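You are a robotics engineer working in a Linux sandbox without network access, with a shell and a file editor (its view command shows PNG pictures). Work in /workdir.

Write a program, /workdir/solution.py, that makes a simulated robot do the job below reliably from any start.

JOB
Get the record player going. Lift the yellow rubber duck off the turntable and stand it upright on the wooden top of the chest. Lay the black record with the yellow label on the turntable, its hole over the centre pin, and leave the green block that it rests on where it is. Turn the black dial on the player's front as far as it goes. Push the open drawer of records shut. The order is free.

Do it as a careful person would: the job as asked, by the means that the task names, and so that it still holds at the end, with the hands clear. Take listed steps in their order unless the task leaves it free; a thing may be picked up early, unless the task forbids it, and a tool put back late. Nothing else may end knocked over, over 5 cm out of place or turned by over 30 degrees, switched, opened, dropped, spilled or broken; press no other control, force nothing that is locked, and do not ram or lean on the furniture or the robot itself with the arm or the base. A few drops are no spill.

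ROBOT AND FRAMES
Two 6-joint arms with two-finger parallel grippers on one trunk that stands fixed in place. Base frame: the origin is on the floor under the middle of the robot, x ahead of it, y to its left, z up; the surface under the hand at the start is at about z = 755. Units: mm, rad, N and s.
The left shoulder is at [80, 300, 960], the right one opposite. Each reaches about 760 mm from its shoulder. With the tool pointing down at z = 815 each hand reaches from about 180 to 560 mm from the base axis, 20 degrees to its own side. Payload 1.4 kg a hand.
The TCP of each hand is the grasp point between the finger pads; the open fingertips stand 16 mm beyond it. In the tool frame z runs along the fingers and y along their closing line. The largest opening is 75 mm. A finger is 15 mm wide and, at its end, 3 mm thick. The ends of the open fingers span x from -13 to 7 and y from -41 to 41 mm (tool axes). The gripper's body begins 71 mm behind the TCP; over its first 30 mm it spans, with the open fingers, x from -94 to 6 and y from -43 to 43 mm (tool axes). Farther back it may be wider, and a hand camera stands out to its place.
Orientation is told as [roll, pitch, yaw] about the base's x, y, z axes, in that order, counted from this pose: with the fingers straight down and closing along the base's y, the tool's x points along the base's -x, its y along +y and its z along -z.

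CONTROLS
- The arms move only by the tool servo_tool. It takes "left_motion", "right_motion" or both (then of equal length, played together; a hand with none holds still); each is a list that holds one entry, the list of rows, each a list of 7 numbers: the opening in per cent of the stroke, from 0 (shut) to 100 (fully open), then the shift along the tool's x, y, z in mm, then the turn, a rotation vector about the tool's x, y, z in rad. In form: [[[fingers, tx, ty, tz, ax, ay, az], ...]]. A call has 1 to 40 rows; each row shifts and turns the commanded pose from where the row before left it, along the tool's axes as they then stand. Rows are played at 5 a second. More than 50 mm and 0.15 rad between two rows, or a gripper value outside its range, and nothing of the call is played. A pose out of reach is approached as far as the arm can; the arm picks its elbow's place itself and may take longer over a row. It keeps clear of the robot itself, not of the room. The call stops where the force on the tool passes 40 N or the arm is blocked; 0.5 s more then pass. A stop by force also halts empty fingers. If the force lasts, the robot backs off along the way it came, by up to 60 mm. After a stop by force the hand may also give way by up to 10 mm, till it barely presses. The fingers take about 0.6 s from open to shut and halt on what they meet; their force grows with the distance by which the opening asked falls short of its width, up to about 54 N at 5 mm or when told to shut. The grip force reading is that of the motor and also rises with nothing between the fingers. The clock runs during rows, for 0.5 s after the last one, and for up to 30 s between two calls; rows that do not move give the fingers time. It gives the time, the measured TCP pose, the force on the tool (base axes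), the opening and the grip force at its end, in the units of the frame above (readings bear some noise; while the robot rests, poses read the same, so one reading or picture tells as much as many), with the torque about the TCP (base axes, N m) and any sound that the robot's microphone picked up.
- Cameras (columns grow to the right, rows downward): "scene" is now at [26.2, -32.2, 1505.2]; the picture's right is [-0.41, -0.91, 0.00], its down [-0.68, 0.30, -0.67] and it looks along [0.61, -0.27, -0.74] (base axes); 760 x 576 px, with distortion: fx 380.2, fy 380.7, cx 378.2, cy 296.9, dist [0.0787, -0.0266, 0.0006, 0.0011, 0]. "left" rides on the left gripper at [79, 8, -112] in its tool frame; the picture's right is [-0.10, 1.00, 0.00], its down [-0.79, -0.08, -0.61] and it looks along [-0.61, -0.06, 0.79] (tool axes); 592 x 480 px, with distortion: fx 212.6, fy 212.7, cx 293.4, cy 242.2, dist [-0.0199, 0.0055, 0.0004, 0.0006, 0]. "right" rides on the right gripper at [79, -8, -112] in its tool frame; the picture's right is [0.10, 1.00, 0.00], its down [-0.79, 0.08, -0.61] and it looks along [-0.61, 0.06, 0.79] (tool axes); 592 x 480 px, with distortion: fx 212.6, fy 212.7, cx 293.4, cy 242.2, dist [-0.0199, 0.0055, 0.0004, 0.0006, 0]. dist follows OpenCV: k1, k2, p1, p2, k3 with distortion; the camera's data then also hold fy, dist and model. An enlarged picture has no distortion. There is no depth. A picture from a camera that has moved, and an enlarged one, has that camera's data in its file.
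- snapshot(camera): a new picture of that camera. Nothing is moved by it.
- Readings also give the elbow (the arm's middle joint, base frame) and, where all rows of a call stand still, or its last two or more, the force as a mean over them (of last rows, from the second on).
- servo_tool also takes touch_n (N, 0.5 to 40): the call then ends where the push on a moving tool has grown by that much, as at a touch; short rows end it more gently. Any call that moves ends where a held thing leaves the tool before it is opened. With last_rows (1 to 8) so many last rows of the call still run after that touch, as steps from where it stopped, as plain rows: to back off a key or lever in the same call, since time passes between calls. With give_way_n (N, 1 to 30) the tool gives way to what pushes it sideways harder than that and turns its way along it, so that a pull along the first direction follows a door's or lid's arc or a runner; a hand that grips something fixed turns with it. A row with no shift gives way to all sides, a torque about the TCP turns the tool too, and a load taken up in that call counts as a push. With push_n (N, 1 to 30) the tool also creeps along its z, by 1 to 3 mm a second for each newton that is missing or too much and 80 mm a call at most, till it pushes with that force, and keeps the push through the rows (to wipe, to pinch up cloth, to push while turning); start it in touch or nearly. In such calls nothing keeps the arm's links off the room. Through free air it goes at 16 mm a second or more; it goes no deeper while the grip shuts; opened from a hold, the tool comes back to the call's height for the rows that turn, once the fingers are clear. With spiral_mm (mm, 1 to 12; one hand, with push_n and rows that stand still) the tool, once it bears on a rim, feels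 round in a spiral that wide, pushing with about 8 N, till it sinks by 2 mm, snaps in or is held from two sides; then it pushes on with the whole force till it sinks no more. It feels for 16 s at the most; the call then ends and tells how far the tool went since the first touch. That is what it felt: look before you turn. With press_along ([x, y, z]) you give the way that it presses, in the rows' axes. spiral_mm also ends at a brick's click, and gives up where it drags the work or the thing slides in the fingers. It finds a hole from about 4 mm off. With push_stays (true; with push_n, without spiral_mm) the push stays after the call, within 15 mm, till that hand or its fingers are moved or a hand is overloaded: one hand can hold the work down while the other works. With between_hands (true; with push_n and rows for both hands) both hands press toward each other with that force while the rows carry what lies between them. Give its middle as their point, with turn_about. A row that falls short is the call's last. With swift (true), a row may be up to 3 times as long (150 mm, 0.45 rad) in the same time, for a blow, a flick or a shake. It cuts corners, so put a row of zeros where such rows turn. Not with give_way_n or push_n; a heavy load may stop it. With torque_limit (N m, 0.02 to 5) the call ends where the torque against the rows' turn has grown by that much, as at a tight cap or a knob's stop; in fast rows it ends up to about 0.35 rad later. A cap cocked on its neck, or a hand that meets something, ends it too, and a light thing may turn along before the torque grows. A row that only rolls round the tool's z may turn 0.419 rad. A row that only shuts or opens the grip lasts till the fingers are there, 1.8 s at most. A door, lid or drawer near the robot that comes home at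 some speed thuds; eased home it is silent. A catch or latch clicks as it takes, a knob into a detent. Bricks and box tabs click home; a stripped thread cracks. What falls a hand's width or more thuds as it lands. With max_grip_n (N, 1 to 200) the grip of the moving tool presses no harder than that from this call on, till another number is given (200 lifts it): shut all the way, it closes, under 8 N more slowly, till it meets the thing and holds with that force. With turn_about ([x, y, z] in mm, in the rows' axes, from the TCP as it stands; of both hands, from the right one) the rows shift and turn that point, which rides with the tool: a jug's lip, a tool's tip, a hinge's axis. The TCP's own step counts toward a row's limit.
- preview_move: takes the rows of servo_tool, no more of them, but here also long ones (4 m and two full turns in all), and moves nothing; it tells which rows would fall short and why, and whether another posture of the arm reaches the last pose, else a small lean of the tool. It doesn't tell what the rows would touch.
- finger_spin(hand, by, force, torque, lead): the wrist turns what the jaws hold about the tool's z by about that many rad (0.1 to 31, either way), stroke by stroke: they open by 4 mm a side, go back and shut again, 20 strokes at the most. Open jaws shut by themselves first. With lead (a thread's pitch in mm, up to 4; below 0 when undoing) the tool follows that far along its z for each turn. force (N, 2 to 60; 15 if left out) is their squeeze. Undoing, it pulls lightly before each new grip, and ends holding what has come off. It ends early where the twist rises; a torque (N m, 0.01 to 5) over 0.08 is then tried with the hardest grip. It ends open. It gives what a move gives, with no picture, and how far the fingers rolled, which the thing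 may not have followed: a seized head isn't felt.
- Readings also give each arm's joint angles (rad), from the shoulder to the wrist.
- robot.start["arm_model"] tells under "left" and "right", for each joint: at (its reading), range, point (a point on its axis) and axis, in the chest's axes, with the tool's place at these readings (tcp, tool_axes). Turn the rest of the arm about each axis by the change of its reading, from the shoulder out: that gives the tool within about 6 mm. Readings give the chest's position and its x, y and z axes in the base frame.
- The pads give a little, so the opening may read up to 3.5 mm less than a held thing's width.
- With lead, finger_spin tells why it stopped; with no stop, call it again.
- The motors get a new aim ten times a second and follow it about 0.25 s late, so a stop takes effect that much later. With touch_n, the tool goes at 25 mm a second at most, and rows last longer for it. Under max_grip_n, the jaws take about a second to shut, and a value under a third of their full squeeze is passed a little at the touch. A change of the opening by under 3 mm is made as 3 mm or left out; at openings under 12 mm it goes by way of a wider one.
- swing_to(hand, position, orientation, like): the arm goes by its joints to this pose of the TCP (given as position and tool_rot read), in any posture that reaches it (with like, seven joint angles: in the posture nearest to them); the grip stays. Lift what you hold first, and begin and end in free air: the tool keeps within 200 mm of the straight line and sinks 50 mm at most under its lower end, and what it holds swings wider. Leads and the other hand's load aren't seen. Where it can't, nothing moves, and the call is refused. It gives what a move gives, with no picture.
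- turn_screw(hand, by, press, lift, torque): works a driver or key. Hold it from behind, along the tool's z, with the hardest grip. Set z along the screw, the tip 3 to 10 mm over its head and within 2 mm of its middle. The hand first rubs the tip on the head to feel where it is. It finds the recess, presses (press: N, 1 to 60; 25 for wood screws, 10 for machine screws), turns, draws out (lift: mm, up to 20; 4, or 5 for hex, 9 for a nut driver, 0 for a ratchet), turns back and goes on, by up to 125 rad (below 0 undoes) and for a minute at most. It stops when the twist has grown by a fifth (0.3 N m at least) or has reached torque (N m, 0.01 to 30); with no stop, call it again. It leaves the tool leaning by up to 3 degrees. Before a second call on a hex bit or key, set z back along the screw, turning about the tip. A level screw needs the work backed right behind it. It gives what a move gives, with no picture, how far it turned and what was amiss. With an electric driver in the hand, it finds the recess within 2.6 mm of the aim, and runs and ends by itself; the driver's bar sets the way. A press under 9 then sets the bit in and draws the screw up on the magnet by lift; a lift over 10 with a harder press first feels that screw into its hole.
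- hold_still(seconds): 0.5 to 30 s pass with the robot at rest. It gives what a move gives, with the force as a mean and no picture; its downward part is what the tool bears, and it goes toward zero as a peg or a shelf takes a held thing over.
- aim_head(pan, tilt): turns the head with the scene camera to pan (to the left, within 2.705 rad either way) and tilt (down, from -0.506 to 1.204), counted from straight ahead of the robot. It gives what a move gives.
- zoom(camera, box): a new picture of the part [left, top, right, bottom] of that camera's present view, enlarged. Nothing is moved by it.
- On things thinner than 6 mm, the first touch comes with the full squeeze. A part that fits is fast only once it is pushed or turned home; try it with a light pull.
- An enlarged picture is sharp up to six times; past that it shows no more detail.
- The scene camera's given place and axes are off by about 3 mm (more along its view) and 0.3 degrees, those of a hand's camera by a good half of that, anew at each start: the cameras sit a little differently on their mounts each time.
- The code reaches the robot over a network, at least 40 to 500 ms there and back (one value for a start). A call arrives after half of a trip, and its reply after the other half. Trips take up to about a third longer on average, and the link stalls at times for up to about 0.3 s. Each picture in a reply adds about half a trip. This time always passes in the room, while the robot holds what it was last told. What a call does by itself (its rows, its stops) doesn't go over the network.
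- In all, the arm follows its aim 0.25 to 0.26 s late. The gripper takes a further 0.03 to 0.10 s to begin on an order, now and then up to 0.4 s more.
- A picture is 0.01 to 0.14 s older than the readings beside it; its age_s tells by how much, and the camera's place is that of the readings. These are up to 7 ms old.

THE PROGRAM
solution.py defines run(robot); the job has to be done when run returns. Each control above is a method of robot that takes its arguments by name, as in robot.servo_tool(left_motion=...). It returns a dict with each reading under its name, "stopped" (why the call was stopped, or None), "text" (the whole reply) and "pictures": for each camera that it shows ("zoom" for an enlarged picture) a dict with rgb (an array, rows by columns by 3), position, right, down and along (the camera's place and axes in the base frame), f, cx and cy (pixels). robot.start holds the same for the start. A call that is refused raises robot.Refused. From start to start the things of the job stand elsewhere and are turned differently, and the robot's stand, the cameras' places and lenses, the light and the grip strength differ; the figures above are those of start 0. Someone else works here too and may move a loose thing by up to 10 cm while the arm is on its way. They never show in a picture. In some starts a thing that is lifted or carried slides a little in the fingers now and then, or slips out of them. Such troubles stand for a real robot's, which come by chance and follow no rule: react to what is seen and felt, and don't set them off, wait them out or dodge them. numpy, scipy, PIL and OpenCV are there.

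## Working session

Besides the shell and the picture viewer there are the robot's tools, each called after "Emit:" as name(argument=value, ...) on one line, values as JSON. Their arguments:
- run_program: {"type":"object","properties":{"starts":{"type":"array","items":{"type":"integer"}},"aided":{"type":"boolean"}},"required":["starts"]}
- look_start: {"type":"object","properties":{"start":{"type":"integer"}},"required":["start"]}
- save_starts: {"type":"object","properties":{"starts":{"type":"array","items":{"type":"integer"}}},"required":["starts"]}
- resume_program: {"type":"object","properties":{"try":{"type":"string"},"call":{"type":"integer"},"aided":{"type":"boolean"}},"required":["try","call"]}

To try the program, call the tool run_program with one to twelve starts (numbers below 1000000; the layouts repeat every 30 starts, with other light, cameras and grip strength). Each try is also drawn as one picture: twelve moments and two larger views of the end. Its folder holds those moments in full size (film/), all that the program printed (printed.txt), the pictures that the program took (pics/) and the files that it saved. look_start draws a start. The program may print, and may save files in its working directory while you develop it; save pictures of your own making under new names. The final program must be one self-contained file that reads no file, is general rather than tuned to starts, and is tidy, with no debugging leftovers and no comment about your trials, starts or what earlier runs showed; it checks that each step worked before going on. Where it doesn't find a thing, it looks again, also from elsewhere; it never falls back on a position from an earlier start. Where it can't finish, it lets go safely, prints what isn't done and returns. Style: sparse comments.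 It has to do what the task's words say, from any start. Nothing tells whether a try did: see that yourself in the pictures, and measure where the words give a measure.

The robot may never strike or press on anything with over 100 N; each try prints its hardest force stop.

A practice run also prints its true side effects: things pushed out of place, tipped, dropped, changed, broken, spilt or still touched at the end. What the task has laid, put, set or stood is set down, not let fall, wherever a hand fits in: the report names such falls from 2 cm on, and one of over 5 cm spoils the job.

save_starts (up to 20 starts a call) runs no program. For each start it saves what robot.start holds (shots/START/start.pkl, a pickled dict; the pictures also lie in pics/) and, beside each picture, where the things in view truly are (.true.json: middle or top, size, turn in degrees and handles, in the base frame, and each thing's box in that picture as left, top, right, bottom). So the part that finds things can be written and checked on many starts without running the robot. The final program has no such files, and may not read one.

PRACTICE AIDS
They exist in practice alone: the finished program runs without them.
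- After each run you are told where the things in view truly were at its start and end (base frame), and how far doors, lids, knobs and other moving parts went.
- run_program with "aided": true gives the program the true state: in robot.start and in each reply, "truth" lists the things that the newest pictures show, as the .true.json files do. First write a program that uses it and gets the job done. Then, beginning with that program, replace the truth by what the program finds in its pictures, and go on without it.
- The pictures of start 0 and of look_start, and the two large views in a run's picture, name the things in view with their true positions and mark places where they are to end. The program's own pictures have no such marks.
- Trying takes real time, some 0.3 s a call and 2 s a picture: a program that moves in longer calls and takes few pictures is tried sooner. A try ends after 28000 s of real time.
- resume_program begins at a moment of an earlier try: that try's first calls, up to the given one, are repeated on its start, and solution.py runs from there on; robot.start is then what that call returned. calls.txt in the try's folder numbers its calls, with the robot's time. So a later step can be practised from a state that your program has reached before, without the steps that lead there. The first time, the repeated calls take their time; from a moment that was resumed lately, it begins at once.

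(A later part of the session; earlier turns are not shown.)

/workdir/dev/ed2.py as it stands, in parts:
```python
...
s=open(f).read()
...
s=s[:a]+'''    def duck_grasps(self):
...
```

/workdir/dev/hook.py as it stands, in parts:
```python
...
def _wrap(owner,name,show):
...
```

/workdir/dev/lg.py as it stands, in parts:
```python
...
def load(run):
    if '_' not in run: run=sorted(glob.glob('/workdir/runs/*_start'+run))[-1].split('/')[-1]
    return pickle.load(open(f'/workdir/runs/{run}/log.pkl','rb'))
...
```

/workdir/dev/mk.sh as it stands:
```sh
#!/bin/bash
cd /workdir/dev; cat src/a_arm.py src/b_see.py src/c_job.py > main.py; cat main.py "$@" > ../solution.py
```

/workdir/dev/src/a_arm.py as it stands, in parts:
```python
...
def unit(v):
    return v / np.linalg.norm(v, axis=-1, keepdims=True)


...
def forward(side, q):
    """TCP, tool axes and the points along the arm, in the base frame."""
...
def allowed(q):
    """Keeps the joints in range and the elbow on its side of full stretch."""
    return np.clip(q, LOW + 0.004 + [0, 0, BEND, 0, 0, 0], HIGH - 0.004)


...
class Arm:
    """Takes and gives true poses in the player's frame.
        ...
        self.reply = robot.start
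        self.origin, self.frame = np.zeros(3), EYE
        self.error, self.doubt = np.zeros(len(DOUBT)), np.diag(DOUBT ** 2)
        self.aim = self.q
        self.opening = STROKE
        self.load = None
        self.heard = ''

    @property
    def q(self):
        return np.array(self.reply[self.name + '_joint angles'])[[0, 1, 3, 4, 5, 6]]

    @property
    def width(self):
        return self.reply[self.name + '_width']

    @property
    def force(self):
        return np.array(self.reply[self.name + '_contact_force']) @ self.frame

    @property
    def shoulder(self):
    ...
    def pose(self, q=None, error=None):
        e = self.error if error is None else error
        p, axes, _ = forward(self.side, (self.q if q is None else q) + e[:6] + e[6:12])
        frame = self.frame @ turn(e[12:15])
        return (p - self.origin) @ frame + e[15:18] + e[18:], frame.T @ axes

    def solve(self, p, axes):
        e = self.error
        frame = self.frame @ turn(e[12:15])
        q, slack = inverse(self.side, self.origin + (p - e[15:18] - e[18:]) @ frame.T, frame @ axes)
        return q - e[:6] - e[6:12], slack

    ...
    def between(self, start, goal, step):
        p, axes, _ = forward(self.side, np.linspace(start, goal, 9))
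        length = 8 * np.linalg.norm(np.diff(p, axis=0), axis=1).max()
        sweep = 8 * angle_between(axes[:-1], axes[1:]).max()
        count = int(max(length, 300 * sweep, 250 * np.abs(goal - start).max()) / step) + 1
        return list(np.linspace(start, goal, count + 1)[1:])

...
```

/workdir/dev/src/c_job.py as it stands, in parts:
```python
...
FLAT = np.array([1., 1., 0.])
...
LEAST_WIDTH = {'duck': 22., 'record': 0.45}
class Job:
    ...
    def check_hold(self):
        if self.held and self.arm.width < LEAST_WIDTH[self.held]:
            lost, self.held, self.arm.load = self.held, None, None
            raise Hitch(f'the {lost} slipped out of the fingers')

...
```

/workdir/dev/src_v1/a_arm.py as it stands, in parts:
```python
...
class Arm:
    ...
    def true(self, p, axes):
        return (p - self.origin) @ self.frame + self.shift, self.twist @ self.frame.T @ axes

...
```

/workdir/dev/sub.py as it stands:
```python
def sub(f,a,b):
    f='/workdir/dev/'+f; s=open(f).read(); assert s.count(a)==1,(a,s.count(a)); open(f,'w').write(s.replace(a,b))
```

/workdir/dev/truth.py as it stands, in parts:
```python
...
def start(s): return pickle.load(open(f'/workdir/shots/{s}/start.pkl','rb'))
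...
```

```bash
cd /workdir/runs; for s in 8 24; do echo == $s; n=$(grep -n "left the tool" 015_start$s/dev.txt | head -1 | cut -d: -f1); sed -n "$((n-14)),$((n+26))p" 015_start$s/dev.txt | cut -c1-200; done; grep -c '^rub' 015*/dev.txt
```

```text
== 8
  #31 snapshot right sight_player<sight_duck<reach_ 
fit_player 129/175 [ 0.   0.1 -0.2] [ 0.1 -1.1  1.3] strain 0 
learn [-10   2  -2  44 -45  66   0   1   0   0  -1  -1  -2   2   2] [-4.3  6.6  4.  -0.2  0.5 -0.3] 
fit_duck 0.91 [ 16.5 -43.7  84.9] 179 
best the duck 22
  #32 t101 line<reach_for_duck<pick_duck< 3 p [ 35.3 -67.3 177.6] F [ 8 -4  0] T [-6  0 -5] w 75.0 0 q [ 49  86 117  -3 186   6]  
  #33 t102 settle<line<reach_for_duck<pic 1 p [ 32.5 -68.7 175. ] F [ 6 -2  0] T [-6 -2  1] w 75.0 0 q [ 49  87 116  -4 187   6]  
  #34 snapshot right sight_player<sight_duck<reach_ 
fit_player 128/168 [ 0.1  0.  -0.2] [-0.1  0.6  0.7] strain 0 
learn [ -9   3  -2  43 -45  66   1   1   0   0  -2  -1  -2   2   2] [-4.   6.8  4.  -0.1  0.3 -0.4] 
fit_duck 0.90 [ 16.6 -44.   85.3] 179 
  #35 t105 line<reach_for_duck<pick_duck< 10 p [  1.  -45.2 142.8] F [ 9 -4  0] T [ 2  5 -5] w 75.0 0 q [ 47 111  85   2 186   6]  
  #36 t106 settle<line<reach_for_duck<pic 1 p [  1.1 -43.6 142. ] F [ 8 -4  0] T [ 5  8 -7] w 75.0 0 q [ 47 112  83   5 184   5]  
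  #37 t109 grip<pick_duck<move_duck<attem 1 p [  1.5 -43.2 138.9] F [10 -5  0] T [ 1 -1 -4] w 45.1 19 q [ 47 113  82   6 184   5]  
  #38 t110 line<pick_duck<move_duck<attem 4 p [  9.6 -48.2 186.6] F [ 1 -1  0] T [ 0 -5  1] w 25.3 0 q [ 47 103  81  16 185   5] stopped in row 4 (right hand): the held thing left the tool; the comman
Hitch: the right arm was stopped in row 4 (right hand): the held thing left the tool; the commanded pose is now the measured one.
best a free place for the duck 29
duck_spot [320.  150.   53.6] az 143 pitch 27 yz -0.2 [1.8s]
  #39 t118 go<move_duck<attempt 22 p [322.9 150.6  95.3] F [-1 -1  2] T [ 2  2 -8] w 0.0 14 q [-24  74 174 -45 121 -29]  
go [320.  150.   93.6] az 143 pitch 27 yz -0.2 
Hitch: the duck slipped out of the fingers.
  #40 t120 park<survey<attempt 9 p [378.7 154.7 310.4] F [-4  5  0] T [ -3 -11  -1] w 0.0 14 q [-25  30 160   1 158   0]  
  #41 snapshot scene scan<survey<attempt  TRUE duck [ 17 -38 122] y180 t0
  #42 zoom scene scan<survey<attempt 
fit_player 293/334 [ 0. -0. -0.] [-0.  0. -0.] strain 0 
find_label 0.93 [338.7 -59.3  61.8] n [0.2 0. ] 
  #43 zoom scene spot_record<spot_things<scan<s 
find_label 0.99 [339.7 -58.9  60.2] n [ 0.1 -0.2] 
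find_duck 0.89 [ 15.7 -38.6  84.6] 180 
  #44 zoom scene spot_duck<spot_things<scan<sur 
fit_duck 0.90 [ 17.1 -38.9  85.1] 180 
  #45 zoom scene scan<survey<attempt 
drawer_gap 70.0 
survey duck [ 17.1 -38.9  85.1] 180 record [339.7 -58.9  60.2] n [ 0.1 -0.2] drawer 70.0 [1.6s]
helpful_turn 0 [2.4s]
  #46 t127 grip<pick_duck<move_duck<attem 1 p [378.4 154.3 311.5] F [ 1  0 -2] T [ 0 -3  7] w 75.0 0 q [-25  29 160   1 158   0]  
best the duck 21
  #47 t133 go<reach_for_duck<pick_duck<mo 16 p [ 54.7 -81.3 202.9] F [12 -4 -1] T [ 7  5 -1] w 75.0 0 q [ 50  72 136 -13 189   6]  
go [ 56.5 -80.8 205. ] az 143 pitch 23 yz -0.0 
  #48 snapshot right sight_player<sight_duck<reach_ 
fit_player 109/158 [ 0.   0.1 -0.1] [-0.3 -0.9  0.2] strain 0 
== 24
learn [-9  1 -4 31 -7 11  0  0  0  1 -1 -1 -3 -1  2] [-4.9  4.6  1.5  0.   0.1  0.7] 
fit_duck 0.92 [ -7.6 -49.2  84.6] 191 
best the duck 25
  #18 t38 line<reach_for_duck<pick_duck< 3 p [ 10.7 -72.8 176.2] F [ 8 -3 -1] T [-2 -3  0] w 75.0 0 q [ 21  80 124   2 166   4]  
  #19 snapshot right sight_player<sight_duck<reach_ 
fit_player 92/130 [0. 0. 0.] [-0.3 -0.8 -0.1] strain 0 
fit_player 94/129 [0.2 0.2 0. ] [-0.1 -1.  -0.9] strain 0 
learn [-10   1  -4  32  -7  11   0   0   0   1  -1  -1  -3  -1   2] [-4.9  4.8  1.5  0.1  0.4  0.7] 
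fit_duck 0.91 [ -7.3 -49.6  84.6] 189 
  #20 t41 line<reach_for_duck<pick_duck< 8 p [-22.9 -52.9 141. ] F [ 9 -6  0] T [ 2  6 -3] w 75.0 0 q [ 21 102  97   6 165   4]  
  #21 t44 grip<pick_duck<move_duck<attem 1 p [-23.8 -53.1 141.3] F [-1 -1  0] T [0 0 4] w 46.2 16 q [ 21 102  96   6 165   4]  
  #22 t45 line<pick_duck<move_duck<attem 4 p [-15.4 -57.  183.6] F [ 5 -2 -3] T [11  7  3] w 46.2 16 q [ 21  96  91  20 165   4]  
best a free place for the duck 34
duck_spot [320.  150.   56.7] az 148 pitch 29 yz 0.2 [2.2s]
  #23 t50 go<move_duck<attempt 22 p [ 20.3  24.6 252.5] F [ 9 -8 -3] T [ 2 11 -8] w 19.3 0 q [  1  87  96   3 137  -2] stopped in row 5 (right hand): the held thing left the tool; the commanded pose i
Hitch: the right arm was stopped in row 5 (right hand): the held thing left the tool; the commanded pose is now the measured one.
  #24 t52 grip<recover<attempt 3 p [ 19.9  23.4 252.7] F [ 2 -2 -1] T [2 2 0] w 44.2 0 q [  2  87  96   3 137  -2]  
  #25 t55 park<survey<attempt 11 p [247.3  74.8 309.7] F [ 1  1 -1] T [2 6 7] w 44.2 0 q [-25  29 161  -1 158   0]  
  #26 snapshot scene scan<survey<attempt  TRUE duck [-37  31 122] y-102 t0
  #27 zoom scene scan<survey<attempt 
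fit_player 277/311 [-0.  0.  0.] [ 0.1 -0.1 -0. ] strain 0 
find_label 0.95 [338.6 -58.9  61.5] n [0.2 0. ] 
  #28 zoom scene spot_record<spot_things<scan<s 
find_label 0.99 [339.7 -58.9  60.8] n [0.1 0. ] 
find_duck 0.88 [-37.2  30.7  84.5] 240 
  #29 zoom scene spot_duck<spot_things<scan<sur 
fit_duck 0.91 [-36.1  30.7  84.8] 250 
  #30 zoom scene scan<survey<attempt 
drawer_gap 70.0 
survey duck [-36.1  30.7  84.8] 250 record [339.7 -58.9  60.8] n [0.1 0. ] drawer 70.0 [1.7s]
helpful_turn 80 [26.0s]
  #31 t90 grip<rub<wheel<pick_duck<move_ 1 p [248.6  76.  309.5] F [-3  2  0] T [-2 -1  1] w 0.0 3 q [-26  29 161  -1 158   1]  
  #32 t95 go<rub<wheel 20 p [  4.3 -82.6 145.9] F [ 8 -3  1] T [-10   4   4] w 0.0 4 q [  32  101   85   55  171 -142]  
  #33 t96 settle<go<rub<wheel 2 p [  6.4 -87.2 138.3] F [-1  2  1] T [-2 -4 -1] w 0.0 3 q [  32  101   87   55  171 -142]  
go [  4.9 -85.5 141.3] az 147 pitch 50 yz -40.0 
  #34 snapshot right sight_player<rub<wheel<pick_du 
fit_player 86/94 [ 0.2  0.4 -0.1] [0.8 4.4 2.5] strain 2 
learn [-9  3 -4 32 -7 12  2  1  1  3 -1  1 -3 -1  2] [-4.8  3.8  1.8 -0.2 -1.8 -0.4] 
  #35 t97 line<rub<wheel 2 p [  4.5 -85.2 108.2] F [-7  2  1] T [-6 -6 -6] w 0.0 3 q [  31  104   94   43  171 -142]  
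  #36 t98 line<rub<wheel 5 p [ -1.1 -83.7  95.2] F [ 3 -2  2] T [-2  5 -5] w 0.0 3 q [  31  106   96   36  170 -142]  
  #37 t102 rub<wheel<pick_duck 17 p [ 50.6 -68.7  95.6] F [-9  3  0] T [-7 -5 -4] w 0.0 3 q [  25   87  134   18  166 -148]  
015_start10/dev.txt:1
015_start17/dev.txt:5
015_start2/dev.txt:1
015_start24/dev.txt:1
015_start5/dev.txt:1
015_start8/dev.txt:3
```

```bash
cd /workdir/dev; cat > /tmp/e.py <<'E'
import sys,re; sys.path.insert(0,'/workdir/dev')
from sub import sub
f='src/c_job.py'
sub(f,"if self.held and self.arm.width < LEAST_WIDTH[self.held]:","if self.held and (self.arm.width < LEAST_WIDTH[self.held] or self.arm.squeeze < 3):")
sub('src/a_arm.py','''    @property
    def force(self):''','''    @property
    def squeeze(self):
        return self.reply[self.name + '_grasp_force']

    @property
    def force(self):''')
E
python /tmp/e.py
cat > hook_drop.py <<'E'

_send=Arm.send; _D=dict(n=0,at=None,rng=None)
def _snd(s,aims,openings=None,**k):
    j=_J[0]
    if _D['rng'] is None: _D['rng']=np.random.default_rng(int(abs(s.robot.start['right_position'][0])*10)+SEED)
    if j.held!=DROP or _D['n']>=NDROP or openings is not None:
        if j.held!=DROP: _D['at']=None
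        return _send(s,aims,openings,**k)
    if _D['at'] is None: _D['at']=_D['rng'].uniform(*DRANGE)
    P=forward(s.side,np.array([s.aim,*aims]))[0]; c=np.cumsum(np.linalg.norm(np.diff(P,axis=0),axis=1))
    if c[-1]<_D['at']: _D['at']-=c[-1]; return _send(s,aims,openings,**k)
    i=int(np.argmax(c>=_D['at']))+1; _D['n']+=1; _D['at']=None
    aims=list(aims[:i+2]); aims+=[aims[-1]]*(i+2-len(aims))
    _send(s,aims,[0]*(i-1)+[75]*3); print('DROP',s.pose()[0].round())
    if DROP=='record':
        p,ax=s.pose(); q=allowed(s.solve(p-35*unit(ax@j.hold*FLAT),ax)[0]); a=s.between(s.aim,q,30); _send(s,a,[75]*len(a))
    _send(s,[s.aim])
    return 'left'
Arm.send=_snd
Job.dial_turned=lambda s:True
_wrap(Job,'rub',lambda a,r:str(r))
E
echo "DROP='duck'; NDROP=4; DRANGE=(40,360); SEED=0
Job.record_seated=lambda s:True" > /tmp/cfg.py; ./mk.sh hook.py hook_drop.py /tmp/cfg.py; python - <<'E'
import json,glob
f=sorted(glob.glob('/workdir/shots/*/pics/*scene*.true.json'))[0]
d=json.load(open(f)); d=d if isinstance(d,list) else d.get('things',d)
for t in d:
    if t['name'] in('rubber duck','valse record','block of soap'): print(t)
E
```

```text
{'name': 'rubber duck', 'centre': [789.0, -113.0, 876.0], 'size': [86.0, 68.0, 75.0], 'yaw': 90.0, 'tilt': 0, 'foot_top_z': [839.0, 914.0], 'box': [261, 237, 299, 266]}
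{'name': 'valse record', 'centre': [531.0, -294.0, 816.0], 'size': [175.0, 175.0, 2.0], 'yaw': -39.0, 'tilt': 0, 'foot_top_z': [815.0, 817.0], 'box': [352, 289, 426, 347]}
{'name': 'block of soap', 'centre': [531.0, -294.0, 785.0], 'size': [65.0, 65.0, 60.0], 'yaw': -39.0, 'tilt': 0, 'foot_top_z': [755.0, 815.0], 'box': [381, 312, 389, 322]}
```

Emit:
run_program(starts=[2,5,10,15,18,21,26,14], aided=true)

```text
start 2: the program ran to its end; ended at 199 s after 77 calls; force stops 0; side effects: rubber duck tipped; rubber duck was dropped, not set down; rubber duck was let fall 7 cm into its place; picture: runs/016_start2/film.png
truly, at the start (base frame, mm): rubber duck middle [534.0, -541.0, 882.0], turned -135.0 degrees; music chest top top [283.0, -642.0, 760.0], turned -175.0 degrees; valse record middle [162.0, -535.0, 820.0], turned -85.0 degrees; turntable top [506.0, -562.0, 843.0], turned -175.0 degrees; record player dial middle [348.0, -431.0, 799.0], turned to 0.0 degrees (shut 0.0, open 60.0); records drawer middle [487.0, -505.0, 631.0], slid to 70.0 (shut 0.0, open 299.0); block of soap middle [162.0, -535.0, 789.0], turned -85.0 degrees; tone arm middle [355.0, -607.0, 874.0], turned to -13.8 degrees (shut -14.0, open 0.0); tone arm pivot middle [360.0, -661.0, 858.0], turned to -0.0 degrees (shut 0.0, open 36.0); record player cord middle [345.0, -788.0, 776.0]; record player plug middle [303.0, -857.0, 859.0], turned -175.0 degrees; cards drawer middle [63.0, -615.0, 631.0], slid to 0.0 (shut 0.0, open 299.0); record player middle [466.0, -566.0, 802.0], turned -175.0 degrees; turntable middle [506.0, -562.0, 838.0], turned to 0.0 degrees (shut 0.0, open 360.0); tango record middle [387.0, -465.0, 595.0], turned -77.0 degrees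; candle snuffer middle [440.0, 324.0, 477.0], turned 100.0 degrees
truly, at the end (base frame, mm): rubber duck middle [383.0, -561.0, 855.0], turned -103.0 degrees; music chest top top [283.0, -642.0, 760.0], turned -175.0 degrees; valse record middle [162.0, -535.0, 820.0], turned -85.0 degrees; turntable top [506.0, -562.0, 843.0], turned -179.0 degrees; record player dial middle [348.0, -431.0, 799.0], turned to 0.0 degrees (shut 0.0, open 60.0); records drawer middle [493.0, -574.0, 631.0], slid to -0.0 (shut 0.0, open 299.0)
truly, parts that move: record player dial turns from 0 (shut) to 60 (open) degrees: 0 at the start, 0 to 0 on the way, 0 at the end; records drawer slides from 0 (shut) to 299 (open) mm: 70 at the start, -0 to 70 on the way, -0 at the end; tone arm turns from -14 (shut) to 0 (open) degrees: -13.8 at the start, -13.9 to -13.7 on the way, -13.9 at the end; tone arm pivot turns from 0 (shut) to 36 (open) degrees: -0 at the start, -0 to -0 on the way, -0 at the end; cards drawer slides from 0 (shut) to 299 (open) mm: 0 at the start, 0 to 0 on the way, 0 at the end; turntable turns from 0 (shut) to 360 (open) degrees: 0 at the start, 0 to 4.4 on the way, 4.4 at the end; maps drawer slides from 0 (shut) to 299 (open) mm: 0 at the start, 0 to 0 on the way, 0 at the end; candles drawer slides from 0 (shut) to 299 (open) mm: 0 at the start, 0 to 0 on the way, 0 at the end
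DROP [ 76. 116. 184.]
Hitch: the right arm was left.
Hitch: the duck is not where it was.
Hitch: the duck is not where it was.
Hitch: the duck is not where it was.
Hitch: the duck is not where it was.
Not done: the duck does not stand on the chest.

start 5: the program ran to its end; ended at 310 s after 128 calls; force stops 0; side effects: rubber duck was dropped, not set down; picture: runs/016_start5/film.png
truly, at the start (base frame, mm): rubber duck middle [612.0, -632.0, 873.0], turned -100.0 degrees; music chest top top [381.0, -651.0, 751.0], turned -176.0 degrees; valse record middle [262.0, -542.0, 812.0], turned -86.0 degrees; turntable top [606.0, -575.0, 835.0], turned -176.0 degrees; record player dial middle [450.0, -441.0, 791.0], turned to 0.0 degrees (shut 0.0, open 60.0); records drawer middle [587.0, -517.0, 623.0], slid to 70.0 (shut 0.0, open 299.0); block of soap middle [262.0, -542.0, 781.0], turned -86.0 degrees; tone arm middle [453.0, -618.0, 866.0], turned to -13.6 degrees (shut -14.0, open 0.0); tone arm pivot middle [458.0, -672.0, 850.0], turned to 0.0 degrees (shut 0.0, open 36.0); cards drawer middle [162.0, -620.0, 623.0], slid to 0.0 (shut 0.0, open 299.0); record player plug middle [397.0, -866.0, 851.0], turned -176.0 degrees
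truly, at the end (base frame, mm): rubber duck middle [588.0, -753.0, 789.0], turned -23.0 degrees; music chest top top [381.0, -651.0, 751.0], turned -176.0 degrees; valse record middle [262.0, -542.0, 812.0], turned -86.0 degrees; turntable top [606.0, -575.0, 835.0], turned -175.0 degrees; record player dial middle [450.0, -441.0, 791.0], turned to 0.0 degrees (shut 0.0, open 60.0); records drawer middle [593.0, -587.0, 623.0], slid to -0.0 (shut 0.0, open 299.0); block of soap middle [262.0, -542.0, 781.0], turned -86.0 degrees; cards drawer middle [162.0, -620.0, 623.0], slid to 0.0 (shut 0.0, open 299.0); tone arm middle [453.0, -618.0, 866.0], turned to -13.7 degrees (shut -14.0, open 0.0); tone arm pivot middle [458.0, -672.0, 850.0], turned to 0.0 degrees (shut 0.0, open 36.0); maps drawer middle [162.0, -620.0, 471.0], slid to 0.0 (shut 0.0, open 299.0)
truly, parts that move: record player dial turns from 0 (shut) to 60 (open) degrees: 0 at the start, 0 to 0 on the way, 0 at the end; records drawer slides from 0 (shut) to 299 (open) mm: 70 at the start, -0 to 70 on the way, -0 at the end; tone arm turns from -14 (shut) to 0 (open) degrees: -13.6 at the start, -13.7 to -13.6 on the way, -13.7 at the end; tone arm pivot turns from 0 (shut) to 36 (open) degrees: 0 at the start, 0 to 0 on the way, 0 at the end; cards drawer slides from 0 (shut) to 299 (open) mm: 0 at the start, 0 to 0 on the way, 0 at the end; turntable turns from 0 (shut) to 360 (open) degrees: -0 at the start, -0.8 to -0 on the way, -0.7 at the end; candles drawer slides from 0 (shut) to 299 (open) mm: 0 at the start, 0 to 0 on the way, 0 at the end; maps drawer slides from 0 (shut) to 299 (open) mm: 0 at the start, 0 to 0 on the way, 0 at the end
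DROP [262. 169. 153.]
Hitch: the right arm was left.
Hitch: the duck is not in sight.
Hitch: the duck is not in sight.
Hitch: the duck is not in sight.
Hitch: the duck is not in sight.
Not done: the duck does not stand on the chest.

start 10: the program ran to its end; ended at 348 s after 175 calls; force stops 0; side effects: rubber duck was dropped, not set down; picture: runs/016_start10/film.png
truly, at the start (base frame, mm): rubber duck middle [567.0, 104.0, 885.0], turned 138.0 degrees; music chest top top [687.0, -111.0, 763.0], turned -84.0 degrees; valse record middle [581.0, -233.0, 824.0], turned 6.0 degrees; turntable top [604.0, 112.0, 847.0], turned -84.0 degrees; record player dial middle [475.0, -48.0, 803.0], turned to 0.0 degrees (shut 0.0, open 60.0); records drawer middle [547.0, 91.0, 635.0], slid to 70.0 (shut 0.0, open 299.0); block of soap middle [581.0, -233.0, 793.0], turned 6.0 degrees; turntable middle [604.0, 112.0, 842.0], turned to 0.0 degrees (shut 0.0, open 360.0); record player middle [608.0, 72.0, 806.0], turned -84.0 degrees; gavotte record middle [487.0, 180.0, 599.0], turned 108.0 degrees; tone arm middle [651.0, -39.0, 878.0], turned to -13.6 degrees (shut -14.0, open 0.0); cards drawer middle [663.0, -330.0, 635.0], slid to 0.0 (shut 0.0, open 299.0); tone arm pivot middle [705.0, -33.0, 862.0], turned to 0.0 degrees (shut 0.0, open 36.0); tango record middle [508.0, -9.0, 599.0], turned 14.0 degrees
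truly, at the end (base frame, mm): rubber duck middle [801.0, 114.0, 801.0], turned -161.0 degrees; music chest top top [687.0, -111.0, 763.0], turned -84.0 degrees; valse record middle [581.0, -233.0, 824.0], turned 6.0 degrees; turntable top [604.0, 112.0, 847.0], turned -84.0 degrees; record player dial middle [475.0, -48.0, 803.0], turned to 0.0 degrees (shut 0.0, open 60.0); records drawer middle [547.0, 91.0, 635.0], slid to 70.0 (shut 0.0, open 299.0); block of soap middle [581.0, -233.0, 793.0], turned 6.0 degrees; cards drawer middle [663.0, -330.0, 635.0], slid to 0.0 (shut 0.0, open 299.0)
truly, parts that move: record player dial turns from 0 (shut) to 60 (open) degrees: 0 at the start, 0 to 0 on the way, 0 at the end; records drawer slides from 0 (shut) to 299 (open) mm: 70 at the start, 70 to 70 on the way, 70 at the end; turntable turns from 0 (shut) to 360 (open) degrees: 0 at the start, 0 to 0.4 on the way, 0.4 at the end; tone arm turns from -14 (shut) to 0 (open) degrees: -13.6 at the start, -13.7 to -13.6 on the way, -13.7 at the end; cards drawer slides from 0 (shut) to 299 (open) mm: 0 at the start, 0 to 0 on the way, 0 at the end; tone arm pivot turns from 0 (shut) to 36 (open) degrees: 0 at the start, 0 to 0 on the way, 0 at the end; turntable turns from 0 (shut) to 360 (open) degrees: 0 at the start, -0.3 to 0.4 on the way, 0.4 at the end; candles drawer slides from 0 (shut) to 299 (open) mm: 0 at the start, 0 to 0 on the way, 0 at the end
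Hitch: the right arm was short of its pose.
Hitch: the right arm was short of its pose.
Hitch: the right arm was short of its pose.
Hitch: the right arm was short of its pose.
Hitch: the right arm was short of its pose.
DROP [ 49.  -1. 229.]
Hitch: the right arm was left.
Hitch: the duck is not in sight.
Hitch: the duck is not in sight.
Hitch: the duck is not in sight.
Hitch: the duck is not in sight.
Not done: the drawer is not shut; the duck does not stand on the chest.

start 15: the program ran to its end; ended at 306 s after 113 calls; force stops 0; side effects: rubber duck was dropped, not set down; rubber duck was let fall 10 cm into its place; picture: runs/016_start15/film.png
truly, at the start (base frame, mm): rubber duck middle [542.0, -570.0, 877.0], turned 65.0 degrees; music chest top top [282.0, -658.0, 755.0], turned -174.0 degrees; valse record middle [161.0, -551.0, 816.0], turned -84.0 degrees; turntable top [505.0, -577.0, 839.0], turned -174.0 degrees; record player dial middle [346.0, -447.0, 795.0], turned to 0.0 degrees (shut 0.0, open 60.0); records drawer middle [485.0, -520.0, 626.0], slid to 70.0 (shut 0.0, open 299.0); block of soap middle [161.0, -551.0, 785.0], turned -84.0 degrees; tone arm middle [353.0, -623.0, 869.0], turned to -13.8 degrees (shut -14.0, open 0.0); tone arm pivot middle [359.0, -677.0, 854.0], turned to -0.0 degrees (shut 0.0, open 36.0); record player cord middle [345.0, -803.0, 772.0]; record player plug middle [303.0, -873.0, 855.0], turned -174.0 degrees; cards drawer middle [62.0, -632.0, 626.0], slid to 0.0 (shut 0.0, open 299.0); record player middle [465.0, -581.0, 797.0], turned -174.0 degrees; turntable middle [505.0, -577.0, 833.0], turned to 0.0 degrees (shut 0.0, open 360.0); tango record middle [386.0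, -480.0, 590.0], turned -76.0 degrees; candle snuffer middle [436.0, 309.0, 472.0], turned 101.0 degrees
truly, at the end (base frame, mm): rubber duck middle [416.0, -775.0, 792.0], turned 62.0 degrees; music chest top top [282.0, -658.0, 755.0], turned -174.0 degrees; valse record middle [161.0, -551.0, 816.0], turned -84.0 degrees; turntable top [505.0, -577.0, 839.0], turned -176.0 degrees; record player dial middle [346.0, -447.0, 795.0], turned to 0.0 degrees (shut 0.0, open 60.0); records drawer middle [492.0, -590.0, 626.0], slid to -0.0 (shut 0.0, open 299.0); block of soap middle [161.0, -551.0, 785.0], turned -84.0 degrees; cards drawer middle [62.0, -632.0, 626.0], slid to 0.0 (shut 0.0, open 299.0); tone arm middle [354.0, -623.0, 869.0], turned to -13.7 degrees (shut -14.0, open 0.0); tone arm pivot middle [359.0, -677.0, 854.0], turned to 0.3 degrees (shut 0.0, open 36.0)
truly, parts that move: record player dial turns from 0 (shut) to 60 (open) degrees: 0 at the start, 0 to 0 on the way, 0 at the end; records drawer slides from 0 (shut) to 299 (open) mm: 70 at the start, -0 to 70 on the way, -0 at the end; tone arm turns from -14 (shut) to 0 (open) degrees: -13.8 at the start, -13.8 to -13.7 on the way, -13.7 at the end; tone arm pivot turns from 0 (shut) to 36 (open) degrees: -0 at the start, -0 to 0.3 on the way, 0.3 at the end; cards drawer slides from 0 (shut) to 299 (open) mm: 0 at the start, 0 to 0 on the way, 0 at the end; turntable turns from 0 (shut) to 360 (open) degrees: 0 at the start, 0 to 1.8 on the way, 1.8 at the end; maps drawer slides from 0 (shut) to 299 (open) mm: 0 at the start, 0 to 0 on the way, 0 at the end; candles drawer slides from 0 (shut) to 299 (open) mm: 0 at the start, 0 to 0 on the way, 0 at the end
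DROP [145. 128. 196.]
Hitch: the right arm was left.
DROP [180. 155. 155.]
Hitch: the right arm was left.
Hitch: the duck is not in sight.
Hitch: the duck is not in sight.
Hitch: the duck is not in sight.
Not done: the duck does not stand on the chest.

start 18: the program ran to its end; ended at 420 s after 186 calls; force stops 0; side effects: rubber duck was dropped, not set down; rubber duck was let fall 12 cm into its place; picture: runs/016_start18/film.png
truly, at the start (base frame, mm): rubber duck middle [485.0, -597.0, 872.0], turned -129.0 degrees; music chest top top [251.0, -638.0, 750.0], turned -174.0 degrees; valse record middle [129.0, -533.0, 811.0], turned -84.0 degrees; turntable top [474.0, -556.0, 834.0], turned -174.0 degrees; record player dial middle [314.0, -426.0, 790.0], turned to 0.0 degrees (shut 0.0, open 60.0); records drawer middle [453.0, -498.0, 622.0], slid to 70.0 (shut 0.0, open 299.0); tone arm middle [322.0, -603.0, 865.0], turned to -13.6 degrees (shut -14.0, open 0.0); block of soap middle [129.0, -533.0, 780.0], turned -84.0 degrees; tone arm pivot middle [329.0, -657.0, 849.0], turned to 0.0 degrees (shut 0.0, open 36.0); record player middle [434.0, -560.0, 792.0], turned -174.0 degrees; turntable middle [474.0, -556.0, 829.0], turned to 0.0 degrees (shut 0.0, open 360.0); record player plug middle [274.0, -853.0, 850.0], turned -174.0 degrees; record player cord middle [315.0, -783.0, 767.0]; cards drawer middle [31.0, -615.0, 622.0], slid to 0.0 (shut 0.0, open 299.0)
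truly, at the end (base frame, mm): rubber duck middle [411.0, -754.0, 788.0], turned 158.0 degrees; music chest top top [251.0, -638.0, 750.0], turned -174.0 degrees; valse record middle [129.0, -533.0, 811.0], turned -84.0 degrees; turntable top [474.0, -556.0, 834.0], turned -174.0 degrees; record player dial middle [314.0, -426.0, 790.0], turned to 0.0 degrees (shut 0.0, open 60.0); records drawer middle [461.0, -568.0, 622.0], slid to -0.0 (shut 0.0, open 299.0); block of soap middle [129.0, -533.0, 780.0], turned -84.0 degrees; cards drawer middle [31.0, -615.0, 622.0], slid to 0.0 (shut 0.0, open 299.0); tone arm middle [322.0, -603.0, 865.0], turned to -13.7 degrees (shut -14.0, open 0.0); tone arm pivot middle [329.0, -657.0, 849.0], turned to 0.0 degrees (shut 0.0, open 36.0); record player plug middle [274.0, -853.0, 850.0], turned -174.0 degrees; record player cord middle [315.0, -783.0, 767.0]; maps drawer middle [31.0, -615.0, 470.0], slid to 0.0 (shut 0.0, open 299.0)
truly, parts that move: record player dial turns from 0 (shut) to 60 (open) degrees: 0 at the start, 0 to 0 on the way, 0 at the end; records drawer slides from 0 (shut) to 299 (open) mm: 70 at the start, -0 to 70 on the way, -0 at the end; tone arm turns from -14 (shut) to 0 (open) degrees: -13.6 at the start, -13.7 to -13.6 on the way, -13.7 at the end; tone arm pivot turns from 0 (shut) to 36 (open) degrees: 0 at the start, 0 to 0 on the way, 0 at the end; turntable turns from 0 (shut) to 360 (open) degrees: 0 at the start, 0 to 0.6 on the way, 0.6 at the end; cards drawer slides from 0 (shut) to 299 (open) mm: 0 at the start, 0 to 0 on the way, 0 at the end; candles drawer slides from 0 (shut) to 299 (open) mm: 0 at the start, 0 to 0 on the way, 0 at the end; batteries drawer slides from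 0 (shut) to 299 (open) mm: 0 at the start, 0 to 0 on the way, 0 at the end
DROP [224. 184. 152.]
Hitch: the right arm was left.
Hitch: the duck is not in sight.
Hitch: the duck is not in sight.
Hitch: the duck is not in sight.
Hitch: the duck is not in sight.
Not done: the duck does not stand on the chest.

start 21: the program ran to its end; ended at 281 s after 125 calls; force stops 0; side effects: rubber duck was dropped, not set down; rubber duck was let fall 14 cm into its place; picture: runs/016_start21/film.png
truly, at the start (base frame, mm): rubber duck middle [560.0, -553.0, 888.0], turned -4.0 degrees; music chest top top [321.0, -667.0, 766.0], turned -174.0 degrees; valse record middle [199.0, -562.0, 827.0], turned -84.0 degrees; turntable top [544.0, -585.0, 850.0], turned -174.0 degrees; record player dial middle [384.0, -456.0, 806.0], turned to 0.0 degrees (shut 0.0, open 60.0); records drawer middle [523.0, -528.0, 637.0], slid to 70.0 (shut 0.0, open 299.0); block of soap middle [199.0, -562.0, 796.0], turned -84.0 degrees; tone arm middle [393.0, -632.0, 880.0], turned to -13.6 degrees (shut -14.0, open 0.0); tone arm pivot middle [399.0, -686.0, 865.0], turned to 0.0 degrees (shut 0.0, open 36.0); cards drawer middle [101.0, -644.0, 637.0], slid to 0.0 (shut 0.0, open 299.0); record player cord middle [385.0, -813.0, 783.0]; record player plug middle [344.0, -882.0, 866.0], turned -174.0 degrees; record player middle [504.0, -589.0, 808.0], turned -174.0 degrees; turntable middle [544.0, -585.0, 844.0], turned to 0.0 degrees (shut 0.0, open 360.0); tango record middle [424.0, -489.0, 601.0], turned -76.0 degrees; maps drawer middle [101.0, -644.0, 485.0], slid to 0.0 (shut 0.0, open 299.0)
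truly, at the end (base frame, mm): rubber duck middle [441.0, -805.0, 803.0], turned 104.0 degrees; music chest top top [321.0, -667.0, 766.0], turned -174.0 degrees; valse record middle [199.0, -562.0, 827.0], turned -84.0 degrees; turntable top [544.0, -585.0, 850.0], turned -175.0 degrees; record player dial middle [384.0, -456.0, 806.0], turned to 0.0 degrees (shut 0.0, open 60.0); records drawer middle [531.0, -597.0, 637.0], slid to -0.0 (shut 0.0, open 299.0); block of soap middle [199.0, -562.0, 796.0], turned -84.0 degrees; cards drawer middle [101.0, -644.0, 637.0], slid to 0.0 (shut 0.0, open 299.0); tone arm middle [394.0, -632.0, 880.0], turned to -13.7 degrees (shut -14.0, open 0.0); tone arm pivot middle [399.0, -686.0, 865.0], turned to 1.4 degrees (shut 0.0, open 36.0)
truly, parts that move: record player dial turns from 0 (shut) to 60 (open) degrees: 0 at the start, 0 to 0 on the way, 0 at the end; records drawer slides from 0 (shut) to 299 (open) mm: 70 at the start, -0 to 70 on the way, -0 at the end; tone arm turns from -14 (shut) to 0 (open) degrees: -13.6 at the start, -13.7 to -13.6 on the way, -13.7 at the end; tone arm pivot turns from 0 (shut) to 36 (open) degrees: 0 at the start, 0 to 1.4 on the way, 1.4 at the end; cards drawer slides from 0 (shut) to 299 (open) mm: 0 at the start, 0 to 0 on the way, 0 at the end; turntable turns from 0 (shut) to 360 (open) degrees: 0 at the start, 0 to 0.8 on the way, 0.8 at the end; maps drawer slides from 0 (shut) to 299 (open) mm: 0 at the start, 0 to 0 on the way, 0 at the end; candles drawer slides from 0 (shut) to 299 (open) mm: 0 at the start, 0 to 0 on the way, 0 at the end
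DROP [123. 158. 211.]
Hitch: the right arm was left.
DROP [193. 148. 233.]
Hitch: the right arm was left.
Hitch: the duck is not in sight.
Hitch: the duck is not in sight.
Hitch: the duck is not in sight.
Not done: the duck does not stand on the chest.

start 26: the program ran to its end; ended at 247 s after 115 calls; force stops 0; side effects: rubber duck on the floor; rubber duck was dropped, not set down; picture: runs/016_start26/film.png
truly, at the start (base frame, mm): rubber duck middle [711.0, -88.0, 876.0], turned 101.0 degrees; valse record middle [452.0, -332.0, 815.0], turned -44.0 degrees; turntable top [730.0, -127.0, 838.0], turned -134.0 degrees; record player dial middle [524.0, -132.0, 794.0], turned to 0.0 degrees (shut 0.0, open 60.0); records drawer middle [678.0, -97.0, 626.0], slid to 70.0 (shut 0.0, open 299.0); block of soap middle [452.0, -332.0, 784.0], turned -44.0 degrees; tone arm middle [645.0, -261.0, 868.0], turned to -13.6 degrees (shut -14.0, open 0.0); tone arm pivot middle [685.0, -298.0, 853.0], turned to 0.0 degrees (shut 0.0, open 36.0); cards drawer middle [430.0, -458.0, 626.0], slid to 0.0 (shut 0.0, open 299.0); record player middle [702.0, -156.0, 796.0], turned -134.0 degrees; turntable middle [730.0, -127.0, 833.0], turned to -0.0 degrees (shut 0.0, open 360.0); tango record middle [576.0, -132.0, 589.0], turned -36.0 degrees; record player plug middle [769.0, -483.0, 854.0], turned -134.0 degrees; java record middle [713.0, -264.0, 589.0], turned 152.0 degrees; maps drawer middle [430.0, -458.0, 474.0], slid to 0.0 (shut 0.0, open 299.0)
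truly, at the end (base frame, mm): rubber duck middle [-318.0, 365.0, 34.0], turned -33.0 degrees; music chest top top [613.0, -334.0, 754.0], turned -134.0 degrees; valse record middle [452.0, -332.0, 815.0], turned -44.0 degrees; turntable top [730.0, -127.0, 838.0], turned -133.0 degrees; record player dial middle [524.0, -132.0, 794.0], turned to 0.0 degrees (shut 0.0, open 60.0); records drawer middle [728.0, -145.0, 626.0], slid to -0.0 (shut 0.0, open 299.0); block of soap middle [452.0, -332.0, 784.0], turned -44.0 degrees; cards drawer middle [430.0, -458.0, 626.0], slid to 0.0 (shut 0.0, open 299.0)
truly, parts that move: record player dial turns from 0 (shut) to 60 (open) degrees: 0 at the start, 0 to 0 on the way, 0 at the end; records drawer slides from 0 (shut) to 299 (open) mm: 70 at the start, -0 to 70 on the way, -0 at the end; tone arm turns from -14 (shut) to 0 (open) degrees: -13.6 at the start, -13.6 to -13.6 on the way, -13.6 at the end; tone arm pivot turns from 0 (shut) to 36 (open) degrees: 0 at the start, 0 to 0 on the way, 0 at the end; cards drawer slides from 0 (shut) to 299 (open) mm: 0 at the start, 0 to 0 on the way, 0 at the end; turntable turns from 0 (shut) to 360 (open) degrees: -0 at the start, -0.3 to -0 on the way, -0.3 at the end; maps drawer slides from 0 (shut) to 299 (open) mm: 0 at the start, 0 to 0 on the way, 0 at the end; candles drawer slides from 0 (shut) to 299 (open) mm: 0 at the start, 0 to 0 on the way, 0 at the end
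DROP [ 51. -38. 277.]
Hitch: the right arm was left.
Hitch: the duck is not in sight.
Hitch: the duck is not in sight.
Hitch: the duck is not in sight.
Hitch: the duck is not in sight.
Not done: the duck does not stand on the chest.

start 14: the program ran to its end; ended at 104 s after 45 calls; force stops 0; side effects: rubber duck was dropped, not set down; picture: runs/016_start14/film.png
truly, at the start (base frame, mm): rubber duck middle [761.0, -158.0, 881.0], turned -177.0 degrees; valse record middle [440.0, -324.0, 820.0], turned -46.0 degrees; turntable top [726.0, -130.0, 843.0], turned -136.0 degrees; record player dial middle [520.0, -126.0, 799.0], turned to 0.0 degrees (shut 0.0, open 60.0); records drawer middle [674.0, -97.0, 631.0], slid to 70.0 (shut 0.0, open 299.0); block of soap middle [440.0, -324.0, 789.0], turned -46.0 degrees; tone arm middle [636.0, -260.0, 874.0], turned to -13.6 degrees (shut -14.0, open 0.0); tone arm pivot middle [674.0, -299.0, 858.0], turned to 0.0 degrees (shut 0.0, open 36.0); cards drawer middle [413.0, -448.0, 631.0], slid to 0.0 (shut 0.0, open 299.0); record player middle [697.0, -158.0, 802.0], turned -136.0 degrees; turntable middle [726.0, -130.0, 838.0], turned to 0.0 degrees (shut 0.0, open 360.0); record player cord middle [741.0, -406.0, 776.0]; tango record middle [572.0, -128.0, 595.0], turned -38.0 degrees; java record middle [704.0, -265.0, 595.0], turned 150.0 degrees; maps drawer middle [413.0, -448.0, 479.0], slid to 0.0 (shut 0.0, open 299.0)
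truly, at the end (base frame, mm): rubber duck middle [829.0, 26.0, 797.0], turned -125.0 degrees; music chest top top [601.0, -332.0, 760.0], turned -136.0 degrees; valse record middle [440.0, -324.0, 820.0], turned -46.0 degrees; turntable top [726.0, -130.0, 843.0], turned -146.0 degrees; record player dial middle [520.0, -126.0, 799.0], turned to 0.0 degrees (shut 0.0, open 60.0); records drawer middle [723.0, -147.0, 631.0], slid to -0.0 (shut 0.0, open 299.0); record player plug middle [752.0, -487.0, 859.0], turned -136.0 degrees; tone arm pivot middle [674.0, -299.0, 858.0], turned to 0.0 degrees (shut 0.0, open 36.0); tone arm middle [636.0, -260.0, 874.0], turned to -13.7 degrees (shut -14.0, open 0.0); record player cord middle [741.0, -406.0, 776.0]; block of soap middle [440.0, -324.0, 789.0], turned -46.0 degrees; record player middle [697.0, -158.0, 802.0], turned -136.0 degrees; turntable middle [726.0, -130.0, 838.0], turned to 9.8 degrees (shut 0.0, open 360.0)
truly, parts that move: record player dial turns from 0 (shut) to 60 (open) degrees: 0 at the start, 0 to 0 on the way, 0 at the end; records drawer slides from 0 (shut) to 299 (open) mm: 70 at the start, -0 to 70 on the way, -0 at the end; tone arm turns from -14 (shut) to 0 (open) degrees: -13.6 at the start, -13.7 to -13.6 on the way, -13.7 at the end; tone arm pivot turns from 0 (shut) to 36 (open) degrees: 0 at the start, 0 to 0 on the way, 0 at the end; cards drawer slides from 0 (shut) to 299 (open) mm: 0 at the start, 0 to 0 on the way, 0 at the end; turntable turns from 0 (shut) to 360 (open) degrees: 0 at the start, 0 to 9.8 on the way, 9.8 at the end; maps drawer slides from 0 (shut) to 299 (open) mm: 0 at the start, 0 to 0 on the way, 0 at the end; candles drawer slides from 0 (shut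) to 299 (open) mm: 0 at the start, 0 to 0 on the way, 0 at the end
DROP [124. 100. 258.]
Hitch: the right arm was left.
Done.
```

```bash
cd /workdir/runs; grep -n "drawer" 016_start10/dev.txt | cut -c1-330 | head -12; grep -n "shut_drawer" 012_start40/dev.txt | cut -c1-150 | head -30; for r in 0*_start10; do echo $r; grep "shut_drawer" $r/dev.txt 2>/dev/null| cut -c1-150 | sed -n '1p;3p'; done
```

```text
1: TRUE duck [  4 -38 122] y-138 t1 TRUE record [340 -60  61] y90 t0 TRUE dial 0 TRUE drawer 70 TRUE soap [340 -60  30] y90 t0 TRUE arm -14 TRUE pivot 0
14:drawer_gap 70.5 
15:survey duck [  4.5 -37.3  84.8] 215 record [339.9 -60.4  62.4] n [-0.1 -0.1] drawer 70.5 [1.8s]
28:best the drawer 11
29:  #15 t36 _snd<grip<shut_drawer<attempt 1 p [ 190.9 -262.9  182.5] F [0 2 0] T [ 1 -3  2] w 0.0 42 q [  61  -31  283  -55  140 -163]  
30:  #16 t44 _snd<go<shut_drawer<attempt 32 p [ 161.2 -276.1 -113.8] F [3 1 3] T [ 0 15 -2] w 0.0 44 q [104 109 209 -44 230 -62]  ["right hand out of reach, approached as far as the arm can: row 32 (row 32: the arm would meet the robot's body; short by 9.0 mm and 0.035 rad)"]
46:drawer_gap 70.5 
47:survey duck [  4.3 -37.5  84.8] 215 record [339.8 -60.6  62.7] n [-0.1 -0. ] drawer 70.5 [2.3s]
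48:best the drawer 11
49:  #26 t64 _snd<grip<shut_drawer<attempt 1 p [404.4 -91.2 170.2] F [ 0 -4 -2] T [ 2 -1 -7] w 0.0 43 q [  0  29 191   0 157   1]  
50:  #27 t72 _snd<go<shut_drawer<attempt 36 p [ 161.5 -276.5 -118.6] F [3 0 3] T [0 7 3] w 0.0 43 q [105 112 208 -43 230 -63]  ["right hand out of reach, approached as far as the arm can: row 36 (row 36: the arm would meet the robot's body; short by 8.0 mm and 0.017 rad)"]
66:drawer_gap 70.5 
29:  #15 t33 grip<shut_drawer 1 p [ 194.  -263.5  182.7] F [-1  1 -1] T [ 4  6 -7] w 0.0 0 q [  61  -33  283  -53  139 -164]  
30:  #16 t39 go<shut_drawer 22 p [ 109.8 -275.2 -135.3] F [3 0 4] T [-11   9   2] w 0.0 0 q [106 111 199 -39 207 -69]  
32:  #17 t42 line<shut_drawer 14 p [ 114.  -216.2 -153.7] F [  2 -11   7] T [  3   2 -14] w 0.0 0 q [ 90 121 173 -19 194 -85]  
33:  #18 t44 urge<shut_drawer 4 p [ 113.7 -205.2 -153. ] F [  2 -11   6] T [  0  -1 -14] w 0.0 0 q [ 88 122 168 -14 192 -87]  
34:  #19 t46 urge<shut_drawer 6 p [ 114.1 -195.1 -152.9] F [  2 -11   5] T [ -5  -2 -11] w 0.0 0 q [ 86 123 163 -10 192 -88]  
35:  #20 t48 urge<shut_drawer 7 p [ 113.7 -183.7 -152.2] F [  2 -10   3] T [-15 -13 -13] w 0.0 0 q [ 84 124 158  -6 190 -90]  
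36:  #21 t50 urge<shut_drawer 5 p [ 114.  -180.9 -152.5] F [  4 -13   5] T [ 1 10 -8] w 0.0 0 q [ 84 125 157  -5 190 -91]  
37:  #22 t51 urge<shut_drawer 4 p [ 114.9 -180.3 -152.2] F [  9 -18   7] T [-2 11 -8] w 0.0 0 q [ 83 125 157  -5 190 -92]  
38:  #23 t53 urge<shut_drawer 4 p [ 115.3 -180.6 -152.1] F [ 13 -22   8] T [ 3 13 -6] w 0.0 0 q [ 83 125 156  -4 190 -92]  
39:  #24 t54 urge<shut_drawer 4 p [ 111.8 -184.  -152.3] F [-1 -1 -1] T [-11   3   2] w 0.0 0 q [ 84 125 157  -4 188 -92] stopped in row 4 (right hand
40:  #25 t56 line<shut_drawer 7 p [ 114.  -243.6 -138.4] F [-3  2 -5] T [-10  -6  10] w 0.0 0 q [ 99 115 192 -38 206 -78]  
55:  #32 t70 grip<shut_drawer 1 p [404.2 -90.2 172.1] F [ 1 -4 -1] T [-5  4  5] w 0.0 0 q [  1  29 191   0 159   0]  
56:  #33 t79 go<shut_drawer 39 p [  71.2 -218.1  -81. ] F [3 0 1] T [ 2 -5  6] w 0.0 0 q [109 116 190 -68 238 -88]  
58:  #34 t80 line<shut_drawer 5 p [  73.  -189.2  -81.8] F [ 2 -6  5] T [ 8  4 -5] w 0.0 0 q [103 119 182 -66 234 -94]  
59:  #35 t82 urge<shut_drawer 5 p [  71.9 -187.   -85.1] F [ 2 -8  4] T [  6   0 -14] w 0.0 0 q [103 120 180 -64 234 -95]  
60:  #36 t84 urge<shut_drawer 4 p [  71.8 -179.7  -85.4] F [-1 -5  1] T [  4   1 -11] w 0.0 0 q [101 120 178 -63 232 -96]  
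61:  #37 t85 urge<shut_drawer 4 p [  71.6 -178.2  -85.2] F [ 3 -8  5] T [  5   6 -11] w 0.0 0 q [101 120 177 -61 232 -97]  
62:  #38 t86 urge<shut_drawer 4 p [  72.2 -178.   -86.2] F [  3 -11   6] T [  2   1 -11] w 0.0 0 q [101 121 176 -59 232 -97]  
63:  #39 t88 urge<shut_drawer 4 p [  72.3 -177.   -86.4] F [  2 -13   8] T [ -1  -1 -14] w 0.0 0 q [101 121 175 -57 231 -97]  
64:  #40 t90 line<shut_drawer 5 p [  76.6 -225.2  -85.7] F [ 0  0 -2] T [-7 -9  6] w 0.0 0 q [110 116 191 -66 238 -86]  ["right hand out of reach, app
003_start10
009_start10
010_start10
  #15 t27 grip<shut_drawer 1 p [  82.9 -168.9  321.6] F [-5  7  5] T [ -6 -11   0] w 0.0 42 q [ 76  66  57 130 172 -33]  
  #17 t40 go<shut_drawer 9 p [ 107.1 -275.4 -136.6] F [ 3 -1  5] T [-1 11 -6] w 0.0 43 q [105 112 197 -39 206 -70]  
015_start10
016_start10
  #15 t36 _snd<grip<shut_drawer<attempt 1 p [ 190.9 -262.9  182.5] F [0 2 0] T [ 1 -3  2] w 0.0 42 q [  61  -31  283  -55  140 -163]  
  #26 t64 _snd<grip<shut_drawer<attempt 1 p [404.4 -91.2 170.2] F [ 0 -4 -2] T [ 2 -1 -7] w 0.0 43 q [  0  29 191   0 157   1]  
```

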